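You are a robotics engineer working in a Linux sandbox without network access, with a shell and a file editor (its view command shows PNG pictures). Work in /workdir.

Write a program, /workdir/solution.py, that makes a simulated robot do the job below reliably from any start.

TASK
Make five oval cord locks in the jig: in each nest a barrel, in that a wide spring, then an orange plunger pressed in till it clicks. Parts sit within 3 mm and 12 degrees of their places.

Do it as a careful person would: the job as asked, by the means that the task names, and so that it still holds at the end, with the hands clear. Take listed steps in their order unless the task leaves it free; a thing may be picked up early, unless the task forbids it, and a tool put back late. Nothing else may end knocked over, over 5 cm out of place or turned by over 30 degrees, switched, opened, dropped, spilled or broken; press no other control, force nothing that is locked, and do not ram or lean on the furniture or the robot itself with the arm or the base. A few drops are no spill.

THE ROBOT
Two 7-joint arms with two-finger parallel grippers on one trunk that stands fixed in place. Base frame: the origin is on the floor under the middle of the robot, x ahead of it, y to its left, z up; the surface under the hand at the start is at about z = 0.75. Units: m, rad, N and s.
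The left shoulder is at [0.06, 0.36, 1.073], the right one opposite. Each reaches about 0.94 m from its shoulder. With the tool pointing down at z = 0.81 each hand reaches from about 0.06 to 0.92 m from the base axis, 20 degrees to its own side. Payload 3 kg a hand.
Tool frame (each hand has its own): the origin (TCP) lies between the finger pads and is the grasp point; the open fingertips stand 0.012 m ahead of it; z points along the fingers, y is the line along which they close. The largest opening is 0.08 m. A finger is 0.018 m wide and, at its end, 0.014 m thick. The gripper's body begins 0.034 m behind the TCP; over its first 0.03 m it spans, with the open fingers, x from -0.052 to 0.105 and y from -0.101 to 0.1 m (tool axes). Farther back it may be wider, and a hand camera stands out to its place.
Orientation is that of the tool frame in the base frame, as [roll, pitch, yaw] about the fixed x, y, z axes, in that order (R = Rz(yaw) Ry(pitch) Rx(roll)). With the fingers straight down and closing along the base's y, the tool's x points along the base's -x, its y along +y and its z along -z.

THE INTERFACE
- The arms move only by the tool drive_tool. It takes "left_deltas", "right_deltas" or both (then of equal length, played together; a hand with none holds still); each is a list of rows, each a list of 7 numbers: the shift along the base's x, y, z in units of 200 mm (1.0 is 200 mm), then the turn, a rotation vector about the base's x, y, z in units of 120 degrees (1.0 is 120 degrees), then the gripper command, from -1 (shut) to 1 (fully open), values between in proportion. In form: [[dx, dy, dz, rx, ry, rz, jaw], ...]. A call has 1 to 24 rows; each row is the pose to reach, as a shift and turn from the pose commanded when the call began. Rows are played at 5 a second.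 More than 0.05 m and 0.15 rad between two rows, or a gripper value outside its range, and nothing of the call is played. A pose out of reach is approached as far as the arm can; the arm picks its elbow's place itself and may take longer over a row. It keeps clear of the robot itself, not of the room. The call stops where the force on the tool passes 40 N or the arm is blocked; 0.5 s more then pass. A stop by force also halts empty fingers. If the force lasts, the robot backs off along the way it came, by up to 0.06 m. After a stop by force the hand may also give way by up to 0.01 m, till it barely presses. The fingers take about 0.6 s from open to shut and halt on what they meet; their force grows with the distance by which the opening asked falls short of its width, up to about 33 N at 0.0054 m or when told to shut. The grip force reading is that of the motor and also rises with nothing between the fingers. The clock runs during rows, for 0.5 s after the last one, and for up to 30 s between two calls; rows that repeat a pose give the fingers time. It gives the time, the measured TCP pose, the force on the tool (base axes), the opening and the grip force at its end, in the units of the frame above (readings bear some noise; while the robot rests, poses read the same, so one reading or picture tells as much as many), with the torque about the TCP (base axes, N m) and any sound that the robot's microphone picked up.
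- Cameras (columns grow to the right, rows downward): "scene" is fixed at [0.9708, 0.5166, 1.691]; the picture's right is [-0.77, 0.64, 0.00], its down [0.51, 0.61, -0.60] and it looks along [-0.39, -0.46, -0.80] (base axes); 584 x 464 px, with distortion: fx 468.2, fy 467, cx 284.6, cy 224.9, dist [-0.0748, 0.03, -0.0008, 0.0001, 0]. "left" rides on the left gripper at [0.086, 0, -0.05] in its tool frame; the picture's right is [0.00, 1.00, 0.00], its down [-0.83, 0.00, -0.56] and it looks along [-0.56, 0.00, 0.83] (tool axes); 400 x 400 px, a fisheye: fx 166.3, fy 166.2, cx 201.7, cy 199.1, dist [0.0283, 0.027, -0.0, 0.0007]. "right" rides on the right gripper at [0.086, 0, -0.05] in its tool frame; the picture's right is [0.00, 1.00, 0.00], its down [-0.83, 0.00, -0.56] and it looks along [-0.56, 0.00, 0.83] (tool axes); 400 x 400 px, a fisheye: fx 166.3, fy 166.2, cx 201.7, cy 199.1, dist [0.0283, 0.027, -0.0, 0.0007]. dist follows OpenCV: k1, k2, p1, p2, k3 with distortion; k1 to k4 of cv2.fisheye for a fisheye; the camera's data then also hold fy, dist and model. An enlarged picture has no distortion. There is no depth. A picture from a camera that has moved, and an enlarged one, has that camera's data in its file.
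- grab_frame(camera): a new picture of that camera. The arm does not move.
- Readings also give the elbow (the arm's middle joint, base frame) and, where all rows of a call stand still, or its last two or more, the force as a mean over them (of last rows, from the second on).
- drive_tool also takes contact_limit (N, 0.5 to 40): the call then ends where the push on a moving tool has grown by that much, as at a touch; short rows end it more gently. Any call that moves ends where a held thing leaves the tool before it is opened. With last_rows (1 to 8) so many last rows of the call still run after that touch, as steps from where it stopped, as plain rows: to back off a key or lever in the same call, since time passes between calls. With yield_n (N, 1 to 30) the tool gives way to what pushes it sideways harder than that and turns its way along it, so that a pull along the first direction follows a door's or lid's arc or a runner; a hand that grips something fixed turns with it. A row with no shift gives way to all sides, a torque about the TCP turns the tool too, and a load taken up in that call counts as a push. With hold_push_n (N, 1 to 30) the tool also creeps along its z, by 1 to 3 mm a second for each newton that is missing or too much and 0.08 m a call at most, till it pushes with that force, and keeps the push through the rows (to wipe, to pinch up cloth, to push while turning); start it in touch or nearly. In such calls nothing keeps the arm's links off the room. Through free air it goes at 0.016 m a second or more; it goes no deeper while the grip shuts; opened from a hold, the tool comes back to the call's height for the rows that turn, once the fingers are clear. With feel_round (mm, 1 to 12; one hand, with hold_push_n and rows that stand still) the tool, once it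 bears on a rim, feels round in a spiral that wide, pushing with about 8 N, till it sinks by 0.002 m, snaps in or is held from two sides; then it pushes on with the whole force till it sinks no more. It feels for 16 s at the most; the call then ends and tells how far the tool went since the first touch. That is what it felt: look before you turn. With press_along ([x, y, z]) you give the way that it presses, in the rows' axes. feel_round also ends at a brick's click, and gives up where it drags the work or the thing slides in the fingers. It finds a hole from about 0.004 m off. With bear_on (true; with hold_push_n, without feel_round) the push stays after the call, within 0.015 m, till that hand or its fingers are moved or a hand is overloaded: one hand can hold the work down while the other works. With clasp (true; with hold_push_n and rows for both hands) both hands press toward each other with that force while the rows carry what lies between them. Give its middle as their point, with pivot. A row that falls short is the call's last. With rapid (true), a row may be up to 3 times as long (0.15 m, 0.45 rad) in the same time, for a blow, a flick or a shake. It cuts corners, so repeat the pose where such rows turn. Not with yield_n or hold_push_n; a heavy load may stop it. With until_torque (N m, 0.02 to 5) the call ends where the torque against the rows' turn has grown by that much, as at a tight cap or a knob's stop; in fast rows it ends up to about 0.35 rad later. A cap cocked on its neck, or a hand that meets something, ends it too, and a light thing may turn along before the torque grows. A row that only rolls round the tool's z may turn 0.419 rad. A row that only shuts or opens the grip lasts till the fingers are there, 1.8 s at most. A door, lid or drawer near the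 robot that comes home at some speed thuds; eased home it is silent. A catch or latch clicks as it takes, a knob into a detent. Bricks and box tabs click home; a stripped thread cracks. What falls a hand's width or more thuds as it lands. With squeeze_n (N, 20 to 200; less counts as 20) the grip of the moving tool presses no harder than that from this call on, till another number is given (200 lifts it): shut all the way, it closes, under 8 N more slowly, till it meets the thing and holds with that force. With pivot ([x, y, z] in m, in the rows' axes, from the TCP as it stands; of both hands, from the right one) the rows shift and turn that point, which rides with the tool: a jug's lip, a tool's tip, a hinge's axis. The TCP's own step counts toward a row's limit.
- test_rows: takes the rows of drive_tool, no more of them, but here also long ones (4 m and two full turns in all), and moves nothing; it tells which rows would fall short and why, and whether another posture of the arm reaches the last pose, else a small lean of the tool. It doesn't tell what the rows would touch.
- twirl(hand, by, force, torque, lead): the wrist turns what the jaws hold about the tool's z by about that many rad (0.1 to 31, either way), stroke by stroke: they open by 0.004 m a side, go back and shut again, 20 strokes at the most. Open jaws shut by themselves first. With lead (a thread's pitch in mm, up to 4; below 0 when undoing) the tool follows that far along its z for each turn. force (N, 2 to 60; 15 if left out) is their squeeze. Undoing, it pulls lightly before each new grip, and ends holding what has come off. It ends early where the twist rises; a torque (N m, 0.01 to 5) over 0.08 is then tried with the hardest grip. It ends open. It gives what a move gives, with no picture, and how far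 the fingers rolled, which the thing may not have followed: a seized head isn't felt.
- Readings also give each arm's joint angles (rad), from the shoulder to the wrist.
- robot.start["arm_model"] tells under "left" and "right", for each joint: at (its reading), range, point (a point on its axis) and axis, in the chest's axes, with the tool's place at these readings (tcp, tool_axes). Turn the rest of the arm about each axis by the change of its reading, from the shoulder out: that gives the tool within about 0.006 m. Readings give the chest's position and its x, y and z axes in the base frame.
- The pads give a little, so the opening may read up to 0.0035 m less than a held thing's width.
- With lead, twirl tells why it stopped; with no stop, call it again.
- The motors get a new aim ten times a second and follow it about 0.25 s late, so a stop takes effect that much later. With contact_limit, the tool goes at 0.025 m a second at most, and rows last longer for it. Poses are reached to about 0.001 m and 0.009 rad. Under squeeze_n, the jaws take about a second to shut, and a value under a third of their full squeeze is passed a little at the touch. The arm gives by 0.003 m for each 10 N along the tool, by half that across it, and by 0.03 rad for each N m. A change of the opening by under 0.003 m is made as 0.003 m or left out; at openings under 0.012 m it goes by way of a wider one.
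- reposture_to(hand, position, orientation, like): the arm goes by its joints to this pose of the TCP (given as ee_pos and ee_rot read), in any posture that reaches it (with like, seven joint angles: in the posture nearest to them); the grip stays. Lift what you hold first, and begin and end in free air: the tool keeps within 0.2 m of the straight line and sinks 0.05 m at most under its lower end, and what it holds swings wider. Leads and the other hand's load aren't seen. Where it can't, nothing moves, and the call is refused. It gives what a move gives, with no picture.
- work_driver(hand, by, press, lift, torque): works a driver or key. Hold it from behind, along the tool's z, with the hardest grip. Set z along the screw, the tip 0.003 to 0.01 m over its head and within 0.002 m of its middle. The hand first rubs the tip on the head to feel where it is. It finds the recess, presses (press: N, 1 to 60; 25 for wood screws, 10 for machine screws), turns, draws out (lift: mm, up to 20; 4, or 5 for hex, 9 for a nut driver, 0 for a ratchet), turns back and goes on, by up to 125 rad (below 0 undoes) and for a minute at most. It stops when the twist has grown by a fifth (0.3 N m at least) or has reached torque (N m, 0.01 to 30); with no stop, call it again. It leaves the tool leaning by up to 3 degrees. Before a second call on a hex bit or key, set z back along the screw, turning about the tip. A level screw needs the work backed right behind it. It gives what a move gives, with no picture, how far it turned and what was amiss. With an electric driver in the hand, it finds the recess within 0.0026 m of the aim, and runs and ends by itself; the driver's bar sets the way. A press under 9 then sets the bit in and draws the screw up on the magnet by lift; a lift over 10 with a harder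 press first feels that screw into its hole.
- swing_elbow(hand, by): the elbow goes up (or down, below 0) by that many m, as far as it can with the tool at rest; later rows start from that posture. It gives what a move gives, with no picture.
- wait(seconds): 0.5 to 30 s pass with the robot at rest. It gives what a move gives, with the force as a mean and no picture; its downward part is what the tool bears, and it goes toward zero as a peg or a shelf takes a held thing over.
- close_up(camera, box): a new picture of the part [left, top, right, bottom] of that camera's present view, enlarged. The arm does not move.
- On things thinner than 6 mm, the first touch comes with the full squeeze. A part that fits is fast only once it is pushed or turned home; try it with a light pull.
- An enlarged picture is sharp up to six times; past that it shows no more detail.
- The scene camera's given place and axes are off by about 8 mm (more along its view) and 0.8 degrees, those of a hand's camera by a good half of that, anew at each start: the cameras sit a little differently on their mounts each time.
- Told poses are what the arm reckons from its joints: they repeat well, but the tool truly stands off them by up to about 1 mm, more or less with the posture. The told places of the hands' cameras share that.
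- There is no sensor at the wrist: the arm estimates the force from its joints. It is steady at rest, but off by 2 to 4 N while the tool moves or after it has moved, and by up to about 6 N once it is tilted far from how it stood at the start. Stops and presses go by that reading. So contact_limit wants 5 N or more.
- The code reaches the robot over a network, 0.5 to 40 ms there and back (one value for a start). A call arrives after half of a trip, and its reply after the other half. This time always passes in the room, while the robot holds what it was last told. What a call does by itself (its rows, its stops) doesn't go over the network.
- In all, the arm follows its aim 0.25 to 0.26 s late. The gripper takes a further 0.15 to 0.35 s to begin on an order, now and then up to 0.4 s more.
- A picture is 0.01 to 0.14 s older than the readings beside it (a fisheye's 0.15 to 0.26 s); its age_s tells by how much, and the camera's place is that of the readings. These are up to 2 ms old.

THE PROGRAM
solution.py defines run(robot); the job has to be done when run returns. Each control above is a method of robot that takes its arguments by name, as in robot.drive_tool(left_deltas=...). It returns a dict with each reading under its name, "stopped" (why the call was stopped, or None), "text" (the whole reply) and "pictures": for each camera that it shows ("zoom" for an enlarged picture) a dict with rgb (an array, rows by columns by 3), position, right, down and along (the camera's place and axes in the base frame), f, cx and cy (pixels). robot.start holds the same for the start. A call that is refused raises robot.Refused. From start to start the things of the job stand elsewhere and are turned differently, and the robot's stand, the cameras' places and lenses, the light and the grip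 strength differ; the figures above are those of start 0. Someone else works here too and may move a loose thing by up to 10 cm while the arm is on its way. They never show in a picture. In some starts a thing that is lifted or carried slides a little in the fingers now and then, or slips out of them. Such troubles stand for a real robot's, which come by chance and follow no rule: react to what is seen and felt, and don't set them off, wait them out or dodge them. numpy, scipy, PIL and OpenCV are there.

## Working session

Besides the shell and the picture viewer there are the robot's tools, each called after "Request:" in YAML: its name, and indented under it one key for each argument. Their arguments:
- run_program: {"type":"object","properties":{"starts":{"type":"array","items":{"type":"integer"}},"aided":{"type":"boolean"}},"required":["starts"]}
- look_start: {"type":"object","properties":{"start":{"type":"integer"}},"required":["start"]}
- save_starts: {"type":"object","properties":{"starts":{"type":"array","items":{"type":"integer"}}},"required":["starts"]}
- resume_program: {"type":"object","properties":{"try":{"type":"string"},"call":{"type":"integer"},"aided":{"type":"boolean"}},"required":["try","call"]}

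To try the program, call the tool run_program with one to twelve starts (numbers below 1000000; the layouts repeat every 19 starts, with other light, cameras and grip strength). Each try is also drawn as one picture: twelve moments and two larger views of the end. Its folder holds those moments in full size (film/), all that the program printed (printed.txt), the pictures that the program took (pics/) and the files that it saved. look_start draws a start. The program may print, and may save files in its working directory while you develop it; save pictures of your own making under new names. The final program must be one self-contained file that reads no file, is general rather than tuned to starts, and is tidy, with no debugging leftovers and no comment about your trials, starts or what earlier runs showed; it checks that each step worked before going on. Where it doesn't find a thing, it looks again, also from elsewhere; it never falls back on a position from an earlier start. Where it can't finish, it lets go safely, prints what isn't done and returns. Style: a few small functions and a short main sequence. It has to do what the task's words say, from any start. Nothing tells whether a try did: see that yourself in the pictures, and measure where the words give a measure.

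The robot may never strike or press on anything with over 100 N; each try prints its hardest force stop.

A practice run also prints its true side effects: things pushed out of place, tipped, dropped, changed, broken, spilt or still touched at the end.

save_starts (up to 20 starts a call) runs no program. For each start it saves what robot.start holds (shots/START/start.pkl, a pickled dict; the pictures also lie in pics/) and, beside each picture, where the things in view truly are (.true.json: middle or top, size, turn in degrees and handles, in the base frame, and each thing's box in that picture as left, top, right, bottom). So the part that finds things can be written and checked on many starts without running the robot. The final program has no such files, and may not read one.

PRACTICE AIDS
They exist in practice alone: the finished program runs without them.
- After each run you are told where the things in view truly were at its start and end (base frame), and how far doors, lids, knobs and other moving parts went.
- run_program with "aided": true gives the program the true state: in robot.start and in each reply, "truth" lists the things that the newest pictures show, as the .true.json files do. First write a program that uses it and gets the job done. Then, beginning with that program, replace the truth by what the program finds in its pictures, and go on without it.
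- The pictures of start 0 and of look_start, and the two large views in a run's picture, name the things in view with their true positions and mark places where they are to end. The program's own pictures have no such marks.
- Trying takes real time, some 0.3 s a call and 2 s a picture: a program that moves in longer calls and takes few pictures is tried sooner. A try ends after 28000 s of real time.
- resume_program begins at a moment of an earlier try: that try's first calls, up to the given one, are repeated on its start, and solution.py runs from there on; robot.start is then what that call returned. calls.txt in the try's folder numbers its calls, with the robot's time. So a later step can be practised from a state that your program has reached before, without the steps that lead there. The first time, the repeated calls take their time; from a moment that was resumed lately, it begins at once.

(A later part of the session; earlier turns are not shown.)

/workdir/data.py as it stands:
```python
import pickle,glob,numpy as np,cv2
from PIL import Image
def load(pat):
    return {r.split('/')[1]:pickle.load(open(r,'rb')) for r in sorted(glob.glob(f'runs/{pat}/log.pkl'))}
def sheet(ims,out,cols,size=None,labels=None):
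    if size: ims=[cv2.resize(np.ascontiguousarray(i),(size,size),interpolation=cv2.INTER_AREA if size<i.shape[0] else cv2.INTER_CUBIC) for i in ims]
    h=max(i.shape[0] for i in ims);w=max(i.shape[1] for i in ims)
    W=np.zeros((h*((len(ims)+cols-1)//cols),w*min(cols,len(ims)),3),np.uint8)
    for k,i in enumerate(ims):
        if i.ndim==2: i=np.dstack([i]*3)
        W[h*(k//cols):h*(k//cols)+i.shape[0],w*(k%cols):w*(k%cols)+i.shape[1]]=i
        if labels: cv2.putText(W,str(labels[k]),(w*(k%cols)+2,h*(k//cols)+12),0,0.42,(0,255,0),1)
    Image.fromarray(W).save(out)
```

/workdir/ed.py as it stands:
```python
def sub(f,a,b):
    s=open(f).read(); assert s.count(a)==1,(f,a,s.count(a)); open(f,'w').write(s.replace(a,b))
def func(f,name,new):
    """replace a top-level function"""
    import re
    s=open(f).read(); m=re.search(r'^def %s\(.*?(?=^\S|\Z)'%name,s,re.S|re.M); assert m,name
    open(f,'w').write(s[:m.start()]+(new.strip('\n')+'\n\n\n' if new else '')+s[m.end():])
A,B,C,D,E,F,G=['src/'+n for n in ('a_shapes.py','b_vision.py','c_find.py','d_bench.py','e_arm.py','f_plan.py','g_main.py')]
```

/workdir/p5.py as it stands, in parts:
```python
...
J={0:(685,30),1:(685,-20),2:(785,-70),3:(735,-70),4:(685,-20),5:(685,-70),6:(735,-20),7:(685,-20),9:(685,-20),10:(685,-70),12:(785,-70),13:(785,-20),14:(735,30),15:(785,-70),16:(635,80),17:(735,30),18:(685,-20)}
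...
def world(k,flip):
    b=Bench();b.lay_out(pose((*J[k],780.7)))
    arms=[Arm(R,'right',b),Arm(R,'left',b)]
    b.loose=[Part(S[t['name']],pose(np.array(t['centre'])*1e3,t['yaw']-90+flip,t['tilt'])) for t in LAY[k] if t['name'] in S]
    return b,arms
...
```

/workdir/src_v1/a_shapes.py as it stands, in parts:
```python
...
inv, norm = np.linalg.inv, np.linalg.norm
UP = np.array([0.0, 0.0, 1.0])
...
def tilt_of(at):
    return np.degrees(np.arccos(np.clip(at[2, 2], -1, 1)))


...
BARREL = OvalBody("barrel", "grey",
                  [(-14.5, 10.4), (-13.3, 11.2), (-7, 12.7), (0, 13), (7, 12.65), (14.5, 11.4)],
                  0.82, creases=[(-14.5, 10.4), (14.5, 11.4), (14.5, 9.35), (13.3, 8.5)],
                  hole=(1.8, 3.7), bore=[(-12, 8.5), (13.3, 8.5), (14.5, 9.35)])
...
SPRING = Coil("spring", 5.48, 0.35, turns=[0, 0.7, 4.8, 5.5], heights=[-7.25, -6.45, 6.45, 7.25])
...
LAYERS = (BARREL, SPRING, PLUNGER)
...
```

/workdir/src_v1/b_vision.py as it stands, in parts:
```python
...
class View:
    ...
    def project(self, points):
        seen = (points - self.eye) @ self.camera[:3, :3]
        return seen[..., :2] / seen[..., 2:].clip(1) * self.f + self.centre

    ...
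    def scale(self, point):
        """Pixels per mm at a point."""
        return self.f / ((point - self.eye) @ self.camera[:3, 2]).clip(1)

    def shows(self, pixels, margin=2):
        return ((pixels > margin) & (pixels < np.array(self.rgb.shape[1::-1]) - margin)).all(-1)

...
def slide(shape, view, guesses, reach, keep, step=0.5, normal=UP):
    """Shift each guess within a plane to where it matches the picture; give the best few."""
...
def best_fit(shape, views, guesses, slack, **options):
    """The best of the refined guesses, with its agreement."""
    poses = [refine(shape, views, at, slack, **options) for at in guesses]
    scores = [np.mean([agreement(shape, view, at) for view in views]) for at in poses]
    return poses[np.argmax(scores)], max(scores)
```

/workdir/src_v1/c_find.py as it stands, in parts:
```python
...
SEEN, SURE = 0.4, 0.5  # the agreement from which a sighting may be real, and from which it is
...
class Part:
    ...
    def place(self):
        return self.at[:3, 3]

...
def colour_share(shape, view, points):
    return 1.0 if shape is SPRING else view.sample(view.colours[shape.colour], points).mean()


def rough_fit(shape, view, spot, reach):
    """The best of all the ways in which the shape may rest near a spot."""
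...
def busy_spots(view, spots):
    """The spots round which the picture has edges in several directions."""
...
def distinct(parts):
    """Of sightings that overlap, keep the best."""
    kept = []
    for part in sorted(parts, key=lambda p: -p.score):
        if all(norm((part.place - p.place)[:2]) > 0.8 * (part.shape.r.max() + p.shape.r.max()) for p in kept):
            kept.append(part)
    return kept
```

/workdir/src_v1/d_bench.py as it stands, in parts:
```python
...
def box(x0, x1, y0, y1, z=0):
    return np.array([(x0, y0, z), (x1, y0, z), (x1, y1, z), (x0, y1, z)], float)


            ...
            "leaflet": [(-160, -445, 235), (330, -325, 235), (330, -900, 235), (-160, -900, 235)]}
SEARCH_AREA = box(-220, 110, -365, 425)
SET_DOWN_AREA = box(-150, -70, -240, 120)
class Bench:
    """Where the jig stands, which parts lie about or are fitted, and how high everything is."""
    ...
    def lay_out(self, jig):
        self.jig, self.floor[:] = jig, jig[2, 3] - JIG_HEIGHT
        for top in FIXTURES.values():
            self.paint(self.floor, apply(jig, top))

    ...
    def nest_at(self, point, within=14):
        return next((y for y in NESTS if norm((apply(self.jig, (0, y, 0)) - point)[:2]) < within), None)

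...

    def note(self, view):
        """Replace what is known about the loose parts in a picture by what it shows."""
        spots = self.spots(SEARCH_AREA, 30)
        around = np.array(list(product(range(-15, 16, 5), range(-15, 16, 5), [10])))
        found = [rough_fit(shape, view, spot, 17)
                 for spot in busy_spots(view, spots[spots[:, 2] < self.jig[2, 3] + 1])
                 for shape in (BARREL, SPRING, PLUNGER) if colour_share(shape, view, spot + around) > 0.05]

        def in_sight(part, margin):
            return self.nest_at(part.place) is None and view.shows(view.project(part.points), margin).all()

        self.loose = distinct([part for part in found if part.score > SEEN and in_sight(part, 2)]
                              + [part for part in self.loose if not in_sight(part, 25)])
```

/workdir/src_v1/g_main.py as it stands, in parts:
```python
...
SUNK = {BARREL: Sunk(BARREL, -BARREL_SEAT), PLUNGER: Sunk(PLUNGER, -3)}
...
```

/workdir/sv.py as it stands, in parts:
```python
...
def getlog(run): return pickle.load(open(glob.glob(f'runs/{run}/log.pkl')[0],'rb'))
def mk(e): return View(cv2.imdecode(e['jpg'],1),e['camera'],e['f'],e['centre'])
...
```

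```bash
cd /workdir && cut -c1-120 runs/011_start3/log.txt | awk 'NR<=40 || (NR>60 && NR<100)'
```

```text
work 8.0 [-0.01  0.68  0.1   1.54  0.48  1.36  0.76] [ 0.32 -0.35  1.27]
work 14.8 [ 0.03  0.72  0.49  1.65 -0.11  0.64 -0.82] [ 0.32 -0.31  1.26]
    16.6 [-0.04  0.48  0.47  1.95 -0.06  0.55 -0.68] [ 0.27 -0.33  1.32]
    18.1 [-0.13  0.04  0.44  2.37  0.1   0.56 -0.51] [ 0.15 -0.34  1.39]
    19.6 [-0.2  -0.37  0.33  2.64  0.2   0.78 -0.4 ] [ 0.03 -0.33  1.4 ]
    21.1 [-0.39 -0.71  0.19  2.77  0.14  1.08 -0.31] [-0.07 -0.29  1.37]
    22.2 [-0.39 -0.7   0.19  2.76  0.14  1.08 -0.31] [-0.07 -0.29  1.37]
       23.8 [-0.31 -0.57  0.33  2.71  0.2   1.   -0.15] [-0.03 -0.3   1.38]
       25.3 [-0.27 -0.19  0.58  2.46  0.14  0.85  0.21] [ 0.08 -0.32  1.4 ]
       27.6 [-0.17  0.29  0.69  2.07 -0.24  0.85  0.65] [ 0.22 -0.33  1.36]
       28.9 [-0.07  0.41  0.65  1.94 -0.32  0.9   0.74] [ 0.25 -0.32  1.34]
work 36.4 [ 0.24  0.8   0.59  1.5  -1.13  1.38 -0.88] [ 0.32 -0.25  1.24]
work 39.9 [-0.28  0.64  0.58  1.73 -0.93  1.1  -1.  ] [ 0.31 -0.38  1.29]
    41.7 [-0.36  0.51  0.61  1.87 -0.77  1.1  -0.87] [ 0.28 -0.39  1.32]
    43.2 [-0.54  0.18  0.65  2.16 -0.38  1.03 -0.71] [ 0.19 -0.38  1.37]
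    44.7 [-0.65 -0.23  0.63  2.45  0.06  1.   -0.66] [ 0.08 -0.32  1.4 ]
    46.2 [-0.62 -0.65  0.46  2.7   0.29  1.08 -0.51] [-0.02 -0.25  1.37]
    47.5 [-0.62 -0.75  0.42  2.75  0.31  1.12 -0.46] [-0.05 -0.24  1.36]
       49.1 [-0.58 -0.64  0.59  2.69  0.39  1.05 -0.3 ] [-0.03 -0.25  1.37]
       51.4 [-0.65 -0.29  0.96  2.47  0.31  0.87  0.08] [ 0.07 -0.28  1.39]
       52.9 [-0.44  0.41  0.99  2.05 -0.44  0.91  0.79] [ 0.24 -0.37  1.35]
       55.0 [-0.31  0.51  0.92  1.93 -0.5   0.94  0.85] [ 0.27 -0.36  1.32]
work 58.1 [-0.25  0.85  0.77  1.47 -0.58  1.17  0.53] [ 0.34 -0.37  1.24]
work 62.7 [-1.2   0.69  1.32  2.33 -0.73  0.73 -0.9 ] [ 0.21 -0.53  1.3 ]
    65.0 [-1.43  0.58  1.49  2.46 -0.68  0.69 -0.72] [ 0.17 -0.53  1.33]
    66.5 [-2.    0.58  1.98  2.63 -0.66  0.79 -0.3 ] [ 0.07 -0.52  1.36]
    68.1 [-2.36  0.78  2.29  2.72 -0.64  1.05  0.08] [-0.03 -0.53  1.34]
    69.6 [-2.48  0.96  2.37  2.72 -0.64  1.28  0.36] [-0.08 -0.54  1.3 ]
    70.5 [-2.45  0.97  2.35  2.71 -0.65  1.3   0.37] [-0.08 -0.55  1.3 ]
       72.1 [-2.27  0.78  2.33  2.67 -0.59  1.14  0.5 ] [-0.01 -0.54  1.34]
       74.4 [-1.85  0.3   2.17  2.47 -0.32  0.87  0.55] [ 0.11 -0.42  1.39]
       76.6 [-1.79 -0.36  2.24  2.06  0.37  0.88  0.24] [ 0.16 -0.22  1.35]
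       78.7 [-1.83 -0.48  2.29  1.93  0.45  0.93  0.24] [ 0.17 -0.19  1.33]
work 86.6 [-2.47 -1.03  2.3   1.18  0.88  1.87 -2.93] [ 0.33 -0.22  1.19]
work 91.1 [-1.84 -1.1   1.93  1.6   0.94  1.23 -1.67] [ 0.21 -0.1   1.19]
    92.7 [-1.71 -1.02  1.83  1.84  0.95  1.22 -1.56] [ 0.18 -0.09  1.22]
    94.2 [-1.45 -0.94  1.55  2.22  0.96  1.24 -1.32] [ 0.11 -0.1   1.26]
    95.7 [-1.28 -1.03  1.22  2.5   0.93  1.36 -1.11] [ 0.06 -0.09  1.26]
    97.2 [-1.28 -1.19  0.92  2.69  0.84  1.48 -0.93] [ 0.04 -0.08  1.24]
    98.3 [-1.28 -1.19  0.93  2.69  0.84  1.48 -0.93] [ 0.04 -0.08  1.24]
time_s: 140.5 left_ee_pos: [0.3798, 0.4211, 1.05] left_ee_rot: [3.142, 0.002, 3.142] left_contact_force: [0.7, 0.5, -0.2
    142.1 [-2.01 -0.36  2.49  2.14  0.23  0.61  0.48] [ 0.18 -0.23  1.35]
    143.7 [-2.01  0.13  2.33  2.49 -0.22  0.67  0.58] [ 0.12 -0.37  1.39]
    145.2 [-2.29  0.64  2.37  2.68 -0.54  0.97  0.53] [ 0.01 -0.51  1.36]
    146.7 [-2.47  0.96  2.37  2.72 -0.64  1.29  0.37] [-0.08 -0.54  1.3 ]
    147.7 [-2.47  0.96  2.36  2.72 -0.64  1.29  0.36] [-0.08 -0.55  1.3 ]
       150.0 [-2.29  0.77  2.35  2.68 -0.57  1.13  0.48] [-0.01 -0.53  1.34]
       151.7 [-1.9   0.27  2.22  2.46 -0.28  0.87  0.53] [ 0.11 -0.42  1.39]
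       153.2 [-1.82 -0.35  2.28  2.06  0.35  0.88  0.26] [ 0.16 -0.22  1.35]
       155.3 [-1.89 -0.46  2.35  1.93  0.41  0.92  0.26] [ 0.17 -0.2   1.33]
work 161.6 [-1.88 -0.53  2.45  1.96 -0.03  0.84 -1.32] [ 0.17 -0.17  1.31]
work 166.7 [-2.56 -1.06  2.34  1.09  0.53  1.72 -0.38] [ 0.35 -0.24  1.18]
swing 168.1 [-2.81 -0.92  2.81  1.1   0.17  1.64 -0.21] [ 0.35 -0.29  1.2 ]
time_s: 168.1 left_ee_pos: [0.3799, 0.4204, 1.0503] left_ee_rot: [3.14, 0.0, 3.142] left_contact_force: [-1.4, -0.8, 0.3
    170.4 [-2.48 -0.64  2.45  1.65  0.32  1.4  -0.32] [ 0.28 -0.25  1.29]
    172.0 [-2.12  0.13  2.13  2.34 -0.15  1.07  0.01] [ 0.12 -0.4   1.39]
    173.7 [-2.46  0.98  2.35  2.72 -0.65  1.3   0.37] [-0.08 -0.55  1.3 ]
    175.5 [-2.46  0.97  2.35  2.72 -0.65  1.3   0.38] [-0.08 -0.55  1.3 ]
       177.1 [-2.28  0.78  2.33  2.67 -0.59  1.14  0.5 ] [-0.01 -0.54  1.34]
       179.4 [-1.86  0.29  2.18  2.46 -0.3   0.87  0.54] [ 0.11 -0.42  1.39]
       181.7 [-1.81 -0.36  2.26  2.06  0.36  0.89  0.25] [ 0.16 -0.22  1.35]
       183.7 [-1.85 -0.48  2.31  1.93  0.44  0.93  0.24] [ 0.17 -0.19  1.33]
work 187.1 [-2.35 -1.02  2.42  1.1   0.81  1.82  0.27] [ 0.31 -0.18  1.18]
work 190.8 [-1.8  -0.76  1.97  2.08  0.85  0.84  0.38] [ 0.19 -0.14  1.28]
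swing 192.3 [-2.27 -0.4   2.48  2.13  0.26  0.64  0.76] [ 0.22 -0.25  1.34]
time_s: 192.3 left_ee_pos: [0.38, 0.4209, 1.0503] left_ee_rot: [3.142, 0.0, 3.142] left_contact_force: [-0.3, -0.7, 0.5]
    194.0 [-2.14 -0.15  2.31  2.35  0.1   0.62  0.65] [ 0.17 -0.31  1.38]
    195.7 [-2.34  0.5   2.34  2.63 -0.47  0.89  0.58] [ 0.03 -0.47  1.38]
    197.3 [-2.46  0.98  2.35  2.72 -0.65  1.29  0.38] [-0.08 -0.55  1.3 ]
    198.2 [-2.45  0.98  2.35  2.72 -0.66  1.29  0.38] [-0.08 -0.55  1.3 ]
       199.8 [-2.27  0.78  2.33  2.67 -0.6   1.14  0.5 ] [-0.01 -0.54  1.34]
       201.3 [-1.83  0.3   2.16  2.46 -0.32  0.88  0.55] [ 0.11 -0.42  1.39]
       203.6 [-1.8  -0.35  2.25  2.06  0.36  0.88  0.25] [ 0.16 -0.22  1.35]
       204.9 [-1.84 -0.48  2.3   1.93  0.44  0.93  0.24] [ 0.17 -0.19  1.33]
work 209.0 [-1.58 -0.72  2.13  2.25  0.47  0.13  0.62] [ 0.13 -0.12  1.28]
work 215.1 [-1.97 -0.79  1.88  2.14  1.51  1.3  -2.25] [ 0.23 -0.17  1.28]
swing 216.8 [-2.6  -0.35  2.63  2.16  1.11  0.84 -2.15] [ 0.23 -0.3   1.35]
time_s: 216.8 left_ee_pos: [0.3797, 0.4208, 1.0502] left_ee_rot: [3.142, 0.0, 3.142] left_contact_force: [0.5, 0.2, -0.1
    218.4 [-2.29 -0.2   2.35  2.35  1.06  0.67 -1.94] [ 0.18 -0.31  1.37]
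```

```bash
cd /workdir && grep -h "insert/" runs/010*/log.txt | grep -v see_held | cut -c1-150 | awk '{printf "%s %s %s ", $3,$5,$6; s=index($0,"err"); if(s>0) print substr($0,s,24); else {s=index($0,"["); print substr($0,s,22)}}' | paste - - | column -t | cut -c1-150
```

```text
bash: column: command not found
```

```bash
cd /workdir && grep -h "fit #[0-9]* insert" runs/010*/log.txt | awk '{printf "%s %s %s ", $3,$5,$6; s=index($0,"err"); if(s>0) print substr($0,s,21); else {s=index($0," ["); print substr($0,s,22)}}' | paste - - | cut -c1-150
```

```text
#23 NEST 0.84  [ 684.7 -112.7  786.7	#25 NEST 0.60  [ 684.7 -112.6  786.6
#32 NEST 0.81  [684.3 -66.6 786.5] y	#34 NEST 0.64  [684.3 -66.5 786.6] y
#41 NEST 0.72  [685.6 -19.4 786.7] y	#43 NEST 0.57  [685.5 -19.6 786.6] y
#50 NEST 0.75  [685.2  26.6 786.6] y	#52 NEST 0.61  [685.   26.5 786.7] y
#59 NEST 0.64  [685.2  71.9 786.5] y	#61 NEST 0.50  [685.2  72.  786.6] y
#68 SUNK[BARREL] 0.78 err [0.5 0.1 0.4] yaw	#70 SUNK[BARREL] 0.73 err [0.4 0.1 0.5] yaw
#76 SUNK[BARREL] 0.80 err [ 0.2 -0.6  0.4] 	#78 SUNK[BARREL] 0.70 err [ 0.2 -0.7  0.5] 
#91 SUNK[BARREL] 0.78 err [-0.2  0.7  1.4] 	#93 SUNK[BARREL] 0.71 err [-0.2  0.6  1.3] 
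#99 SUNK[BARREL] 0.81 err [0.4 0.6 1.1] yaw	#101 SUNK[BARREL] 0.59 err [0.3 0.7 1.3] yaw
#107 SUNK[BARREL] 0.80 err [0.9 0.4 0.9] yaw	#109 SUNK[BARREL] 0.71 err [0.9 0.5 0.8] yaw
#115 SUNK[BARREL] 0.75 err [ 0.7 -0.   0.6] 	#117 SUNK[BARREL] 0.74 err [ 0.3 -0.1  0.8] 
#148 SUNK[BARREL] 0.62 err [-2.1 -0.9  1.3] 	#150 SUNK[BARREL] 0.60 err [-1.5 -0.7  1.1] 
#157 SUNK[BARREL] 0.72 err [ 0.8 -1.   0.5] 	#159 SUNK[BARREL] 0.63 err [ 0.8 -1.   0.5] 
#169 SUNK[BARREL] 0.67 err [-0.3 -0.2  0.8] 	#171 SUNK[BARREL] 0.69 err [ 0.  -0.1  0.8] 
#192 SUNK[BARREL] 0.70 err [ 0.4 -0.1  0.8] 	#194 SUNK[BARREL] 0.66 err [ 0.4 -0.2  0.8] 
#23 NEST 0.74  [ 784.8 -161.7  785.5	#25 NEST 0.64  [ 784.8 -161.7  785.6
#32 NEST 0.80  [ 784.8 -115.7  785.6	#34 NEST 0.60  [ 784.8 -115.8  785.6
#41 NEST 0.78  [784.8 -69.8 785.6] y	#43 NEST 0.64  [784.8 -69.8 785.6] y
#50 NEST 0.74  [785.1 -23.4 785.5] y	#52 NEST 0.52  [785.1 -23.5 785.4] y
#59 NEST 0.64  [784.9  23.  785.3] y	#61 NEST 0.55  [784.9  23.1 785.5] y
#68 SUNK[BARREL] 0.81 err [-0.2  0.6  0.5] 	#70 SUNK[BARREL] 0.74 err [-0.2  0.6  0.5] 
#76 SUNK[BARREL] 0.78 err [0.3 0.5 0.3] yaw	#78 SUNK[BARREL] 0.69 err [0.2 0.6 0.4] yaw
#84 SUNK[BARREL] 0.81 err [ 0.8  1.2 -0.2] 	#86 SUNK[BARREL] 0.70 err [ 0.7  1.3 -0.1] 
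#92 SUNK[BARREL] 0.79 err [-0.   1.   0.3] 	#94 SUNK[BARREL] 0.67 err [ 0.1  1.1 -0. ] 
#100 SUNK[BARREL] 0.79 err [0.5 1.2 0. ] yaw	#102 SUNK[BARREL] 0.74 err [ 0.6  1.2 -0.1] 
#108 SUNK[BARREL] 0.77 err [-0.2  0.4  0.4] 	#110 SUNK[BARREL] 0.73 err [-0.4  0.5  0.5] 
#120 SUNK[BARREL] 0.74 err [0.3 0.5 0.2] yaw	#122 SUNK[BARREL] 0.73 err [0.1 0.4 0.3] yaw
#129 SUNK[BARREL] 0.73 err [-0.2  0.8  0.2] 	#131 SUNK[BARREL] 0.70 err [-0.5  0.8  0.3] 
#138 SUNK[BARREL] 0.77 err [0.3 0.2 0.2] yaw	#140 SUNK[BARREL] 0.69 err [0.3 0.3 0.2] yaw
#147 SUNK[BARREL] 0.65 err [3.1 2.1 0.2] yaw	#149 SUNK[BARREL] 0.68 err [1.6 1.8 0.5] yaw
#23 NEST 0.87  [ 733.8 -162.   787.3	#25 NEST 0.69  [ 733.9 -162.   787.2
#32 NEST 0.86  [734.1 -70.  787.2] y	#34 NEST 0.59  [734.1 -70.  787.2] y
#41 NEST 0.72  [735.6  21.6 787.3] y	#43 NEST 0.50  [735.6  21.6 787.2] y
#50 NEST 0.83  [735.1 -24.2 787.4] y	#52 NEST 0.64  [735.1 -24.2 787.3] y
#63 NEST 0.86  [ 733.7 -115.5  787.1	#65 NEST 0.65  [ 733.7 -115.5  787. 
#72 SUNK[BARREL] 0.83 err [-0.1 -0.2  0.8] 	#74 SUNK[BARREL] 0.69 err [-0.1 -0.3  0.7] 
#80 SUNK[BARREL] 0.81 err [-0.3  0.3  0.9] 	#82 SUNK[BARREL] 0.74 err [-0.3  0.3  0.7] 
#92 SUNK[BARREL] 0.82 err [-0.1 -0.5  0.6] 	#94 SUNK[BARREL] 0.73 err [-0.1 -0.6  0.8] 
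#100 SUNK[BARREL] 0.77 err [ 1.3 -0.5  1.3] 	#102 SUNK[BARREL] 0.71 err [ 1.3 -0.5  1.3] 
#152 SUNK[BARREL] 0.76 err [-0.  -0.1  1.8] 	#154 SUNK[BARREL] 0.67 err [-0.1 -0.2  1.8] 
#160 SUNK[BARREL] 0.75 err [ 0.2 -0.1  0.6] 	#162 SUNK[BARREL] 0.74 err [0.3 0.  0.6] yaw
#172 SUNK[BARREL] 0.77 err [-0.4  0.5  0.8] 	#174 SUNK[BARREL] 0.75 err [-0.5  0.6  0.8] 
#181 SUNK[BARREL] 0.81 err [0.1 0.1 0.8] yaw	#183 SUNK[BARREL] 0.74 err [-0.  -0.1  0.8] 
#193 SUNK[BARREL] 0.78 err [-0.2  0.3  1. ] 	#195 SUNK[BARREL] 0.71 err [0.4 0.2 0.8] yaw
#220 SUNK[BARREL] 0.56 err [-3.4 -0.4  1.8] 	#222 SUNK[BARREL] 0.51 err [-3.1 -0.2  1.7] 
#23 NEST 0.81  [ 684.8 -112.3  786.4	#25 NEST 0.68  [ 684.7 -112.3  786.5
#32 NEST 0.84  [684.8 -66.1 786.2] y	#34 NEST 0.47  [661.7 -60.3 786.3] y
#57 NEST 0.84  [684.9 -66.5 786.3] y	#59 NEST 0.68  [684.9 -66.5 786.3] y
#66 NEST 0.80  [685.2 -19.5 786.4] y	#68 NEST 0.63  [685.2 -19.6 786.3] y
#75 NEST 0.83  [685.1  26.4 786.3] y	#77 NEST 0.63  [685.1  26.3 786.2] y
#88 NEST 0.71  [685.3  72.4 786.3] y	#90 NEST 0.57  [685.3  72.3 786.3] y
#97 SUNK[BARREL] 0.72 err [1.5 0.1 0.4] yaw	#99 SUNK[BARREL] 0.58 err [1.4 0.  0.7] yaw
#105 SUNK[BARREL] 0.73 err [0.9 0.1 1.1] yaw	#107 SUNK[BARREL] 0.71 err [1.  0.1 1.1] yaw
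#120 SUNK[BARREL] 0.72 err [0.6 0.1 0.8] yaw	#122 SUNK[BARREL] 0.64 err [0.7 0.2 0.8] yaw
#128 SUNK[BARREL] 0.76 err [1.  0.8 0.9] yaw	#130 SUNK[BARREL] 0.72 err [1.2 0.7 0.7] yaw
#136 SUNK[BARREL] 0.75 err [0.1 0.5 0.8] yaw	#138 SUNK[BARREL] 0.65 err [-0.   0.4  1.1] 
#144 SUNK[BARREL] 0.72 err [0.7 0.2 0.7] yaw	#146 SUNK[BARREL] 0.72 err [0.3 0.3 0.8] yaw
#156 SUNK[BARREL] 0.73 err [ 1.4 -0.8  0.5] 	#158 SUNK[BARREL] 0.72 err [ 1.1 -0.7  0.6] 
#165 SUNK[BARREL] 0.69 err [0.5 0.8 0.8] yaw	#167 SUNK[BARREL] 0.71 err [0.8 0.7 0.7] yaw
#194 SUNK[BARREL] 0.74 err [ 0.5 -0.4  1. ] 	#196 SUNK[BARREL] 0.74 err [ 0.9 -0.5  0.9] 
#203 SUNK[BARREL] 0.70 err [ 0.  -0.3  0.8] 	#205 SUNK[BARREL] 0.68 err [ 0.1 -0.4  0.7] 
```

```bash
cd /workdir && cat > p7.py <<'E'
from sv import *
R=[]
for run in ['010_start1','010_start2','010_start3','010_start4']:
    L=getlog(run); seats=[]
    for i,e in enumerate(L):
        if 'see_fitted' in e['tag']:
            for n,at,s in e['fits']:
                if n=='SUNK[BARREL]' and s>.5 and e['camera'][2,3]<950: seats.append(at)
        if e['tag'].startswith('insert') and e['fits'] and e['fits'][0][0]=='SUNK[BARREL]':
            v=mk(e); old=e['fits'][0][1]
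            seat=min(seats,key=lambda a:norm(a[:3,3]-old[:3,3]))
            T=min((np.array(t['centre'])*1e3 for t in e['truth'] if t['name']=='oval barrel'),key=lambda c:norm(c-old[:3,3]))
            g=slide(SUNK[BARREL],v,[seat],4,1,0.4,v.camera[:3,2])
            out=[seat[:3,3]-T,old[:3,3]-T]
            for sl in (0.05,0.1,0.3):
                at,s=best_fit(SUNK[BARREL],[v],g,(sl,sl,sl,.01,.01,.3)); out.append(at[:3,3]-T)
            R.append(out)
            if abs(np.array(out)).max()>2: print(run,i,np.array(out).round(1).tolist(),round(s,2),v.camera[2,2].round(2))
R=np.array(R); R=R[abs(R).max((1,2))<10]; print(np.sqrt((R**2).mean(0)),abs(R).max(0))
E
python p7.py
```

```text
010_start1 148 [[-0.4, 0.5, 1.5], [-2.1, -0.9, 1.3], [-0.4, -0.6, 0.9], [-0.4, -0.6, 0.8], [-0.3, -0.6, 0.7]] 0.73 -0.19
010_start2 147 [[0.7, 1.4, -0.1], [3.1, 2.1, 0.2], [0.8, 1.7, 0.6], [0.8, 1.7, 0.6], [0.8, 1.7, 0.6]] 0.74 -0.1
010_start3 220 [[0.2, -0.0, 2.0], [-3.4, -0.4, 1.8], [-0.0, 0.1, 0.7], [-0.0, 0.1, 0.8], [0.1, 0.2, 0.8]] 0.76 -0.18
010_start3 222 [[0.2, -0.0, 2.0], [-3.1, -0.2, 1.7], [-0.1, 0.3, 0.5], [-0.1, 0.2, 0.6], [-0.0, 0.2, 0.7]] 0.74 -0.19
[[0.61 0.64 0.95]
 [0.91 0.64 0.83]
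 [0.64 0.63 0.82]
 [0.64 0.64 0.82]
 [0.64 0.64 0.78]] [[1.5  1.37 1.99]
 [3.4  2.05 1.84]
 [1.75 1.74 1.81]
 [1.72 1.74 1.78]
 [1.66 1.73 1.71]]
```

```bash
cd /workdir && cat > p8.py <<'E'
from sv import *
L=getlog('010_start3'); ims=[];lab=[]
for i,e in enumerate(L):
    if 600<e['t']<900 and ('survey' in e['tag'] or 'inspect' in e['tag']):
        v=mk(e)
        for P in ([652,195,766],[858,124,766],[506,-290,756],[697,46,766]):
            u=v.project(np.array(P,float))
            if v.shows(u,20) and (P[0]==652 or e['t']<780 and 'survey' in e['tag']):
                r=int(20*v.scale(np.array(P,float)))
                ims.append(cv2.getRectSubPix(v.rgb,(2*r,2*r),tuple(u)));lab.append('%d %d s%.1f %.2f'%(i,P[0],r/20,rough_fit(SPRING,v,np.array(P,float)-6*UP,17).score))
sheet(ims,'pics/a.png',6,200,lab)
E
python p8.py
```

```text
(no output)
```

View /workdir/pics/a.png

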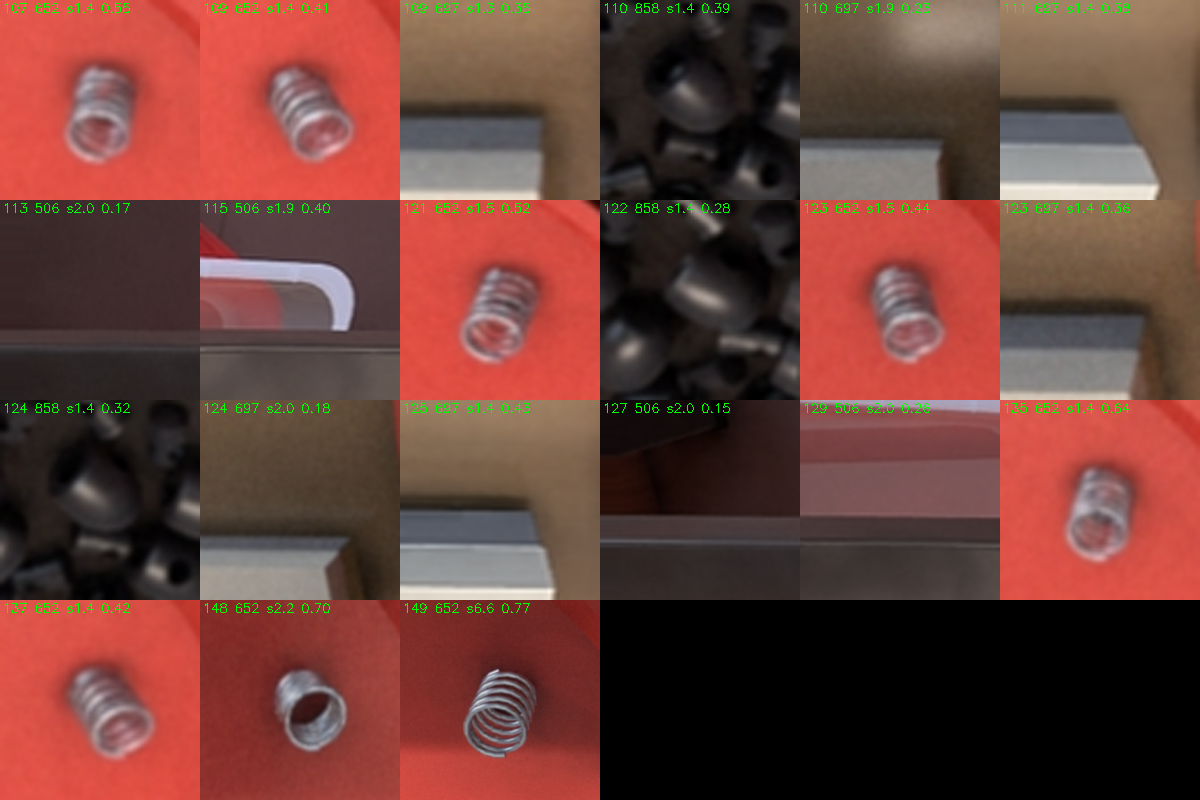

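```bash
cd /workdir && cat p5.py | head -50; python - <<'E'
import pickle,numpy as np
L=pickle.load(open('layouts.pkl','rb'))
print(type(L), len(L))
k=list(L)[0] if isinstance(L,dict) else 0
print(L[k][0] if isinstance(L[k],list) else L[k])
E
```

```text
from sv import *
import time
LAY=pickle.load(open('layouts.pkl','rb'))
J={0:(685,30),1:(685,-20),2:(785,-70),3:(735,-70),4:(685,-20),5:(685,-70),6:(735,-20),7:(685,-20),9:(685,-20),10:(685,-70),12:(785,-70),13:(785,-20),14:(735,30),15:(785,-70),16:(635,80),17:(735,30),18:(685,-20)}
for k in (8,11):
    c=[t['centre'] for t in LAY[k] if t['name']=='oval barrel' and t['foot_top_z'][0]>.76]
    J[k]=(35+50*round((c[0][0]*1e3-35)/50),30+50*round((c[0][1]*1e3-225-30)/50)) if c else (735,-20)
J[8]=(635,-120);J[11]=(735,-120)
class R:
    start=pickle.load(open('shots/2/start.pkl','rb'))
def tl(t): return 'yaw %4.0f lean %3.0f'%((bearing(t[:3,1])+90)%360-180,np.degrees(np.arcsin(-t[2,0].clip(-1,1))))
Arm.can_visit=lambda s,g:True
S={'oval barrel':BARREL,'wide spring':SPRING,'oval plunger':PLUNGER}
def world(k,flip):
    b=Bench();b.lay_out(pose((*J[k],780.7)))
    arms=[Arm(R,'right',b),Arm(R,'left',b)]
    b.loose=[Part(S[t['name']],pose(np.array(t['centre'])*1e3,t['yaw']-90+flip,t['tilt'])) for t in LAY[k] if t['name'] in S]
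    return b,arms
if __name__=='__main__':
  for k in eval(sys.argv[1]):
    b,arms=world(k,int(sys.argv[2]))
    for sh in LAYERS:
        for p in sorted([p for p in b.loose if p.shape is sh],key=lambda p:p.place[1]):
            s='%d %s (%.0f,%.0f,%.0f) tilt %.0f dir %.0f:'%(k,sh.name,*(p.place-b.jig[:3,3]),tilt_of(p.at),bearing(p.at[:3,2]));t=time.time();odd=False;p0=p.at
            for leg,limit in enumerate((5.5,7,np.inf)):
                m=plan(arms,p,nest_goals(b,sh),limit) or plan(arms,p,set_down_goals(b,p))
                if m is None: s+=' NONE';break
                s+=' | %s %s -> %s'%(m.arm.side[0],tl(m.tool),tl(m.goal@inv(p.at)@m.tool))
                e=abs(m.tool[:3,1]@p.at[:3,2]);h=(inv(m.tool)@p.at)[:3,3]
                if .1<e<.98 or abs(tilt_of(p.at)-135)<30 or tilt_of(p.at)>170: odd=True;s+=' skew %.0f held %s'%(np.degrees(np.arcsin(e)),h.round())
                n=b.nest_at(m.goal[:3,3])
                if n is not None: break
                s+=' t%.0f'%tilt_of(m.goal);p.at=shifted(resting(sh,90*(60<tilt_of(m.goal)<120),bearing(m.goal[:3,2]) if 60<tilt_of(m.goal)<120 else bearing(m.goal[:3,1])-90),m.goal[:3,3]*[1,1,0]+758.7*UP)
            else: s+=' LOOP'
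            n=b.waiting_for(sh)[0] if m is None or n is None else n
            b.loose.remove(p);b.nests[n].append(Part(sh,b.jig@pose((0,n,4.8+SEAT[sh]))))
            if leg>1 or m is None or odd and (abs(tilt_of(p0)-135)<30 or tilt_of(p0)>170 or 'skew 15' not in s) or time.time()-t>6 or len(sys.argv)>3: print(s,'%.0fs'%(time.time()-t),flush=True)
        for n in b.waiting_for(sh): b.nests[n].append(Part(sh,b.jig@pose((0,n,4.8+SEAT[sh]))))
<class 'dict'> 19
{'name': 'oval barrel', 'centre': [0.656, 0.218, 0.775], 'size': [0.026, 0.021, 0.029], 'yaw': 25.0, 'tilt': 0, 'foot_top_z': [0.761, 0.79], 'box': [140, 192, 152, 207]}
```

```bash
cd /workdir && cat > p9.py <<'E'
from p5 import *
for k in range(19):
    b,arms=world(k,0)
    print(k,J[k],[sum(p.shape is s for p in b.loose) for s in LAYERS],' '.join('%s(%.0f,%.0f,%.0f)t%.0f'%(p.shape.name[0],*(p.place-b.jig[:3,3])[:2],p.place[2],tilt_of(p.at)) for p in b.loose if p.place[2]>777 or p.place[0]-b.jig[0,3]>-48 and abs(p.place[1]-b.jig[1,3])<140 or p.place[0]-b.jig[0,3]>20 or 10<tilt_of(p.at)<75 or tilt_of(p.at)>100))
E
python p9.py
```

```text
0 (685, 30) [5, 5, 5] s(39,198,766)t0
1 (685, -20) [5, 5, 5] s(23,165,766)t0
2 (785, -70) [5, 5, 5] s(50,133,766)t0
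3 (735, -70) [5, 5, 5] p(-182,-169,763)t114
4 (685, -20) [5, 5, 5] s(62,137,757)t0 s(32,158,766)t0 s(34,302,766)t0 s(69,201,756)t90
5 (685, -70) [5, 5, 5] b(89,199,760)t92 s(42,164,766)t0
6 (735, -20) [5, 5, 5] s(50,172,766)t0 s(40,213,766)t0
7 (685, -20) [5, 4, 5] p(-183,-304,762)t114
8 (635, -120) [5, 3, 5] 
9 (685, -20) [5, 5, 5] s(32,309,766)t0
10 (685, -70) [5, 5, 5] s(82,272,756)t90 s(43,148,766)t0
11 (735, -120) [5, 3, 5] 
12 (785, -70) [5, 5, 5] s(38,184,766)t0 b(76,237,760)t92
13 (785, -20) [5, 2, 5] b(85,151,760)t92
14 (735, 30) [5, 5, 5] b(49,213,773)t0
15 (785, -70) [5, 3, 5] p(-189,-85,764)t180
16 (635, 80) [5, 5, 5] p(25,-221,766)t85
17 (735, 30) [5, 5, 5] 
18 (685, -20) [5, 5, 5] s(49,245,766)t0 b(91,188,760)t92
```

```bash
cd /workdir && python - <<'E'
from ed import *
# bench
sub(D,'SEARCH_AREA = box(-220, 110, -365, 425)','SEARCH_AREA = box(-220, 200, -395, 425)')
s=open(D).read(); i=s.index('    def note(self, view):')
open(D,'w').write(s[:i]+'''    def in_sight(self, view, part, margin):
        return self.nest_at(part.place) is None and view.shows(view.project(part.points), margin).all()

    def note(self, view):
        """Add the loose parts that a picture shows to those that are known."""
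        spots = self.spots(SEARCH_AREA, 30)
        around = np.array(list(product(range(-15, 16, 5), range(-15, 16, 5), [10])))
        found = [rough_fit(shape, view, spot, 17)
                 for spot in busy_spots(view, spots[spots[:, 2] < self.jig[2, 3] + 1])
                 for shape in LAYERS if colour_share(shape, view, spot + around) > 0.05]
        self.loose = distinct(self.loose + [p for p in found if p.score > SEEN and self.in_sight(view, p, 2)])
''')
E
cat > p10.py <<'E'
from sv import *
import time
for run in sys.argv[1:]:
    L=getlog(run); jig=[f[1] for e in L for f in e['fits'] if f[0]=='JIG'][-1]
    b=Bench(); b.lay_out(jig); t=time.time()
    I=[i for i,e in enumerate(L) if 'survey' in e['tag']][:10]+[i for i,e in enumerate(L) if 'inspect' in e['tag'] and e['point'][0]>jig[0,3] and e['f']<600]
    for i in I: b.note(mk(L[i]))
    print(run,len(I),'%.0f'%(time.time()-t),' '.join('%s%.2f(%.0f,%.0f)'%(p.shape.name[0],p.score,*(p.place-jig[:3,3])[:2]) for p in sorted(b.loose,key=lambda p:p.shape.name)))
E
(python p10.py 010_start1 010_start2 & python p10.py 010_start3 010_start4; wait)
```

```text
010_start1 12 110 b0.74(-148,137) b0.73(-152,193) b0.72(-67,-136) b0.71(-114,-48) b0.70(10,236) b0.49(-9,106) p0.82(-61,96) p0.77(-30,-180) p0.74(-101,-180) p0.73(-61,-78) p0.72(-69,-274) s0.86(-51,-20) s0.82(-159,-32) s0.77(-140,328) s0.77(-199,41) s0.70(23,165)
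010_start2 10 93 b0.72(-6,226) b0.69(-154,-70) b0.66(-157,-123) b0.62(-61,42) b0.58(-170,-261) b0.40(-235,-213) p0.81(-53,-32) p0.74(-155,96) p0.69(-86,-211) p0.60(-82,-135) p0.60(-15,-243) p0.41(-72,-202) s0.85(-183,151) s0.82(-67,-81) s0.79(-6,360) s0.77(-127,-12) s0.63(49,133) s0.42(131,261)
010_start3 11 83 b0.78(-89,-44) b0.78(-90,131) b0.77(-203,231) b0.67(-61,89) b0.62(15,209) b0.47(-9,106) b0.45(14,-111) b0.42(-9,-34) p0.89(-197,-2) p0.83(-131,-188) p0.79(-160,-120) p0.77(-156,-243) p0.62(-183,-171) s0.79(-161,137) s0.78(-195,42) s0.75(-128,-35) s0.74(-167,-62) s0.70(-110,311)
010_start4 15 128 b0.76(-204,-87) b0.73(-107,78) b0.71(9,241) b0.68(-87,-267) b0.64(-171,62) b0.46(-8,105) b0.44(15,-112) b0.41(17,113) b0.40(-235,384) p0.82(-59,-154) p0.81(-59,-11) p0.78(-127,-187) p0.77(-151,-271) p0.75(-75,-77) s0.79(-55,74) s0.75(70,201) s0.73(63,137) s0.73(34,302) s0.70(32,158)
```

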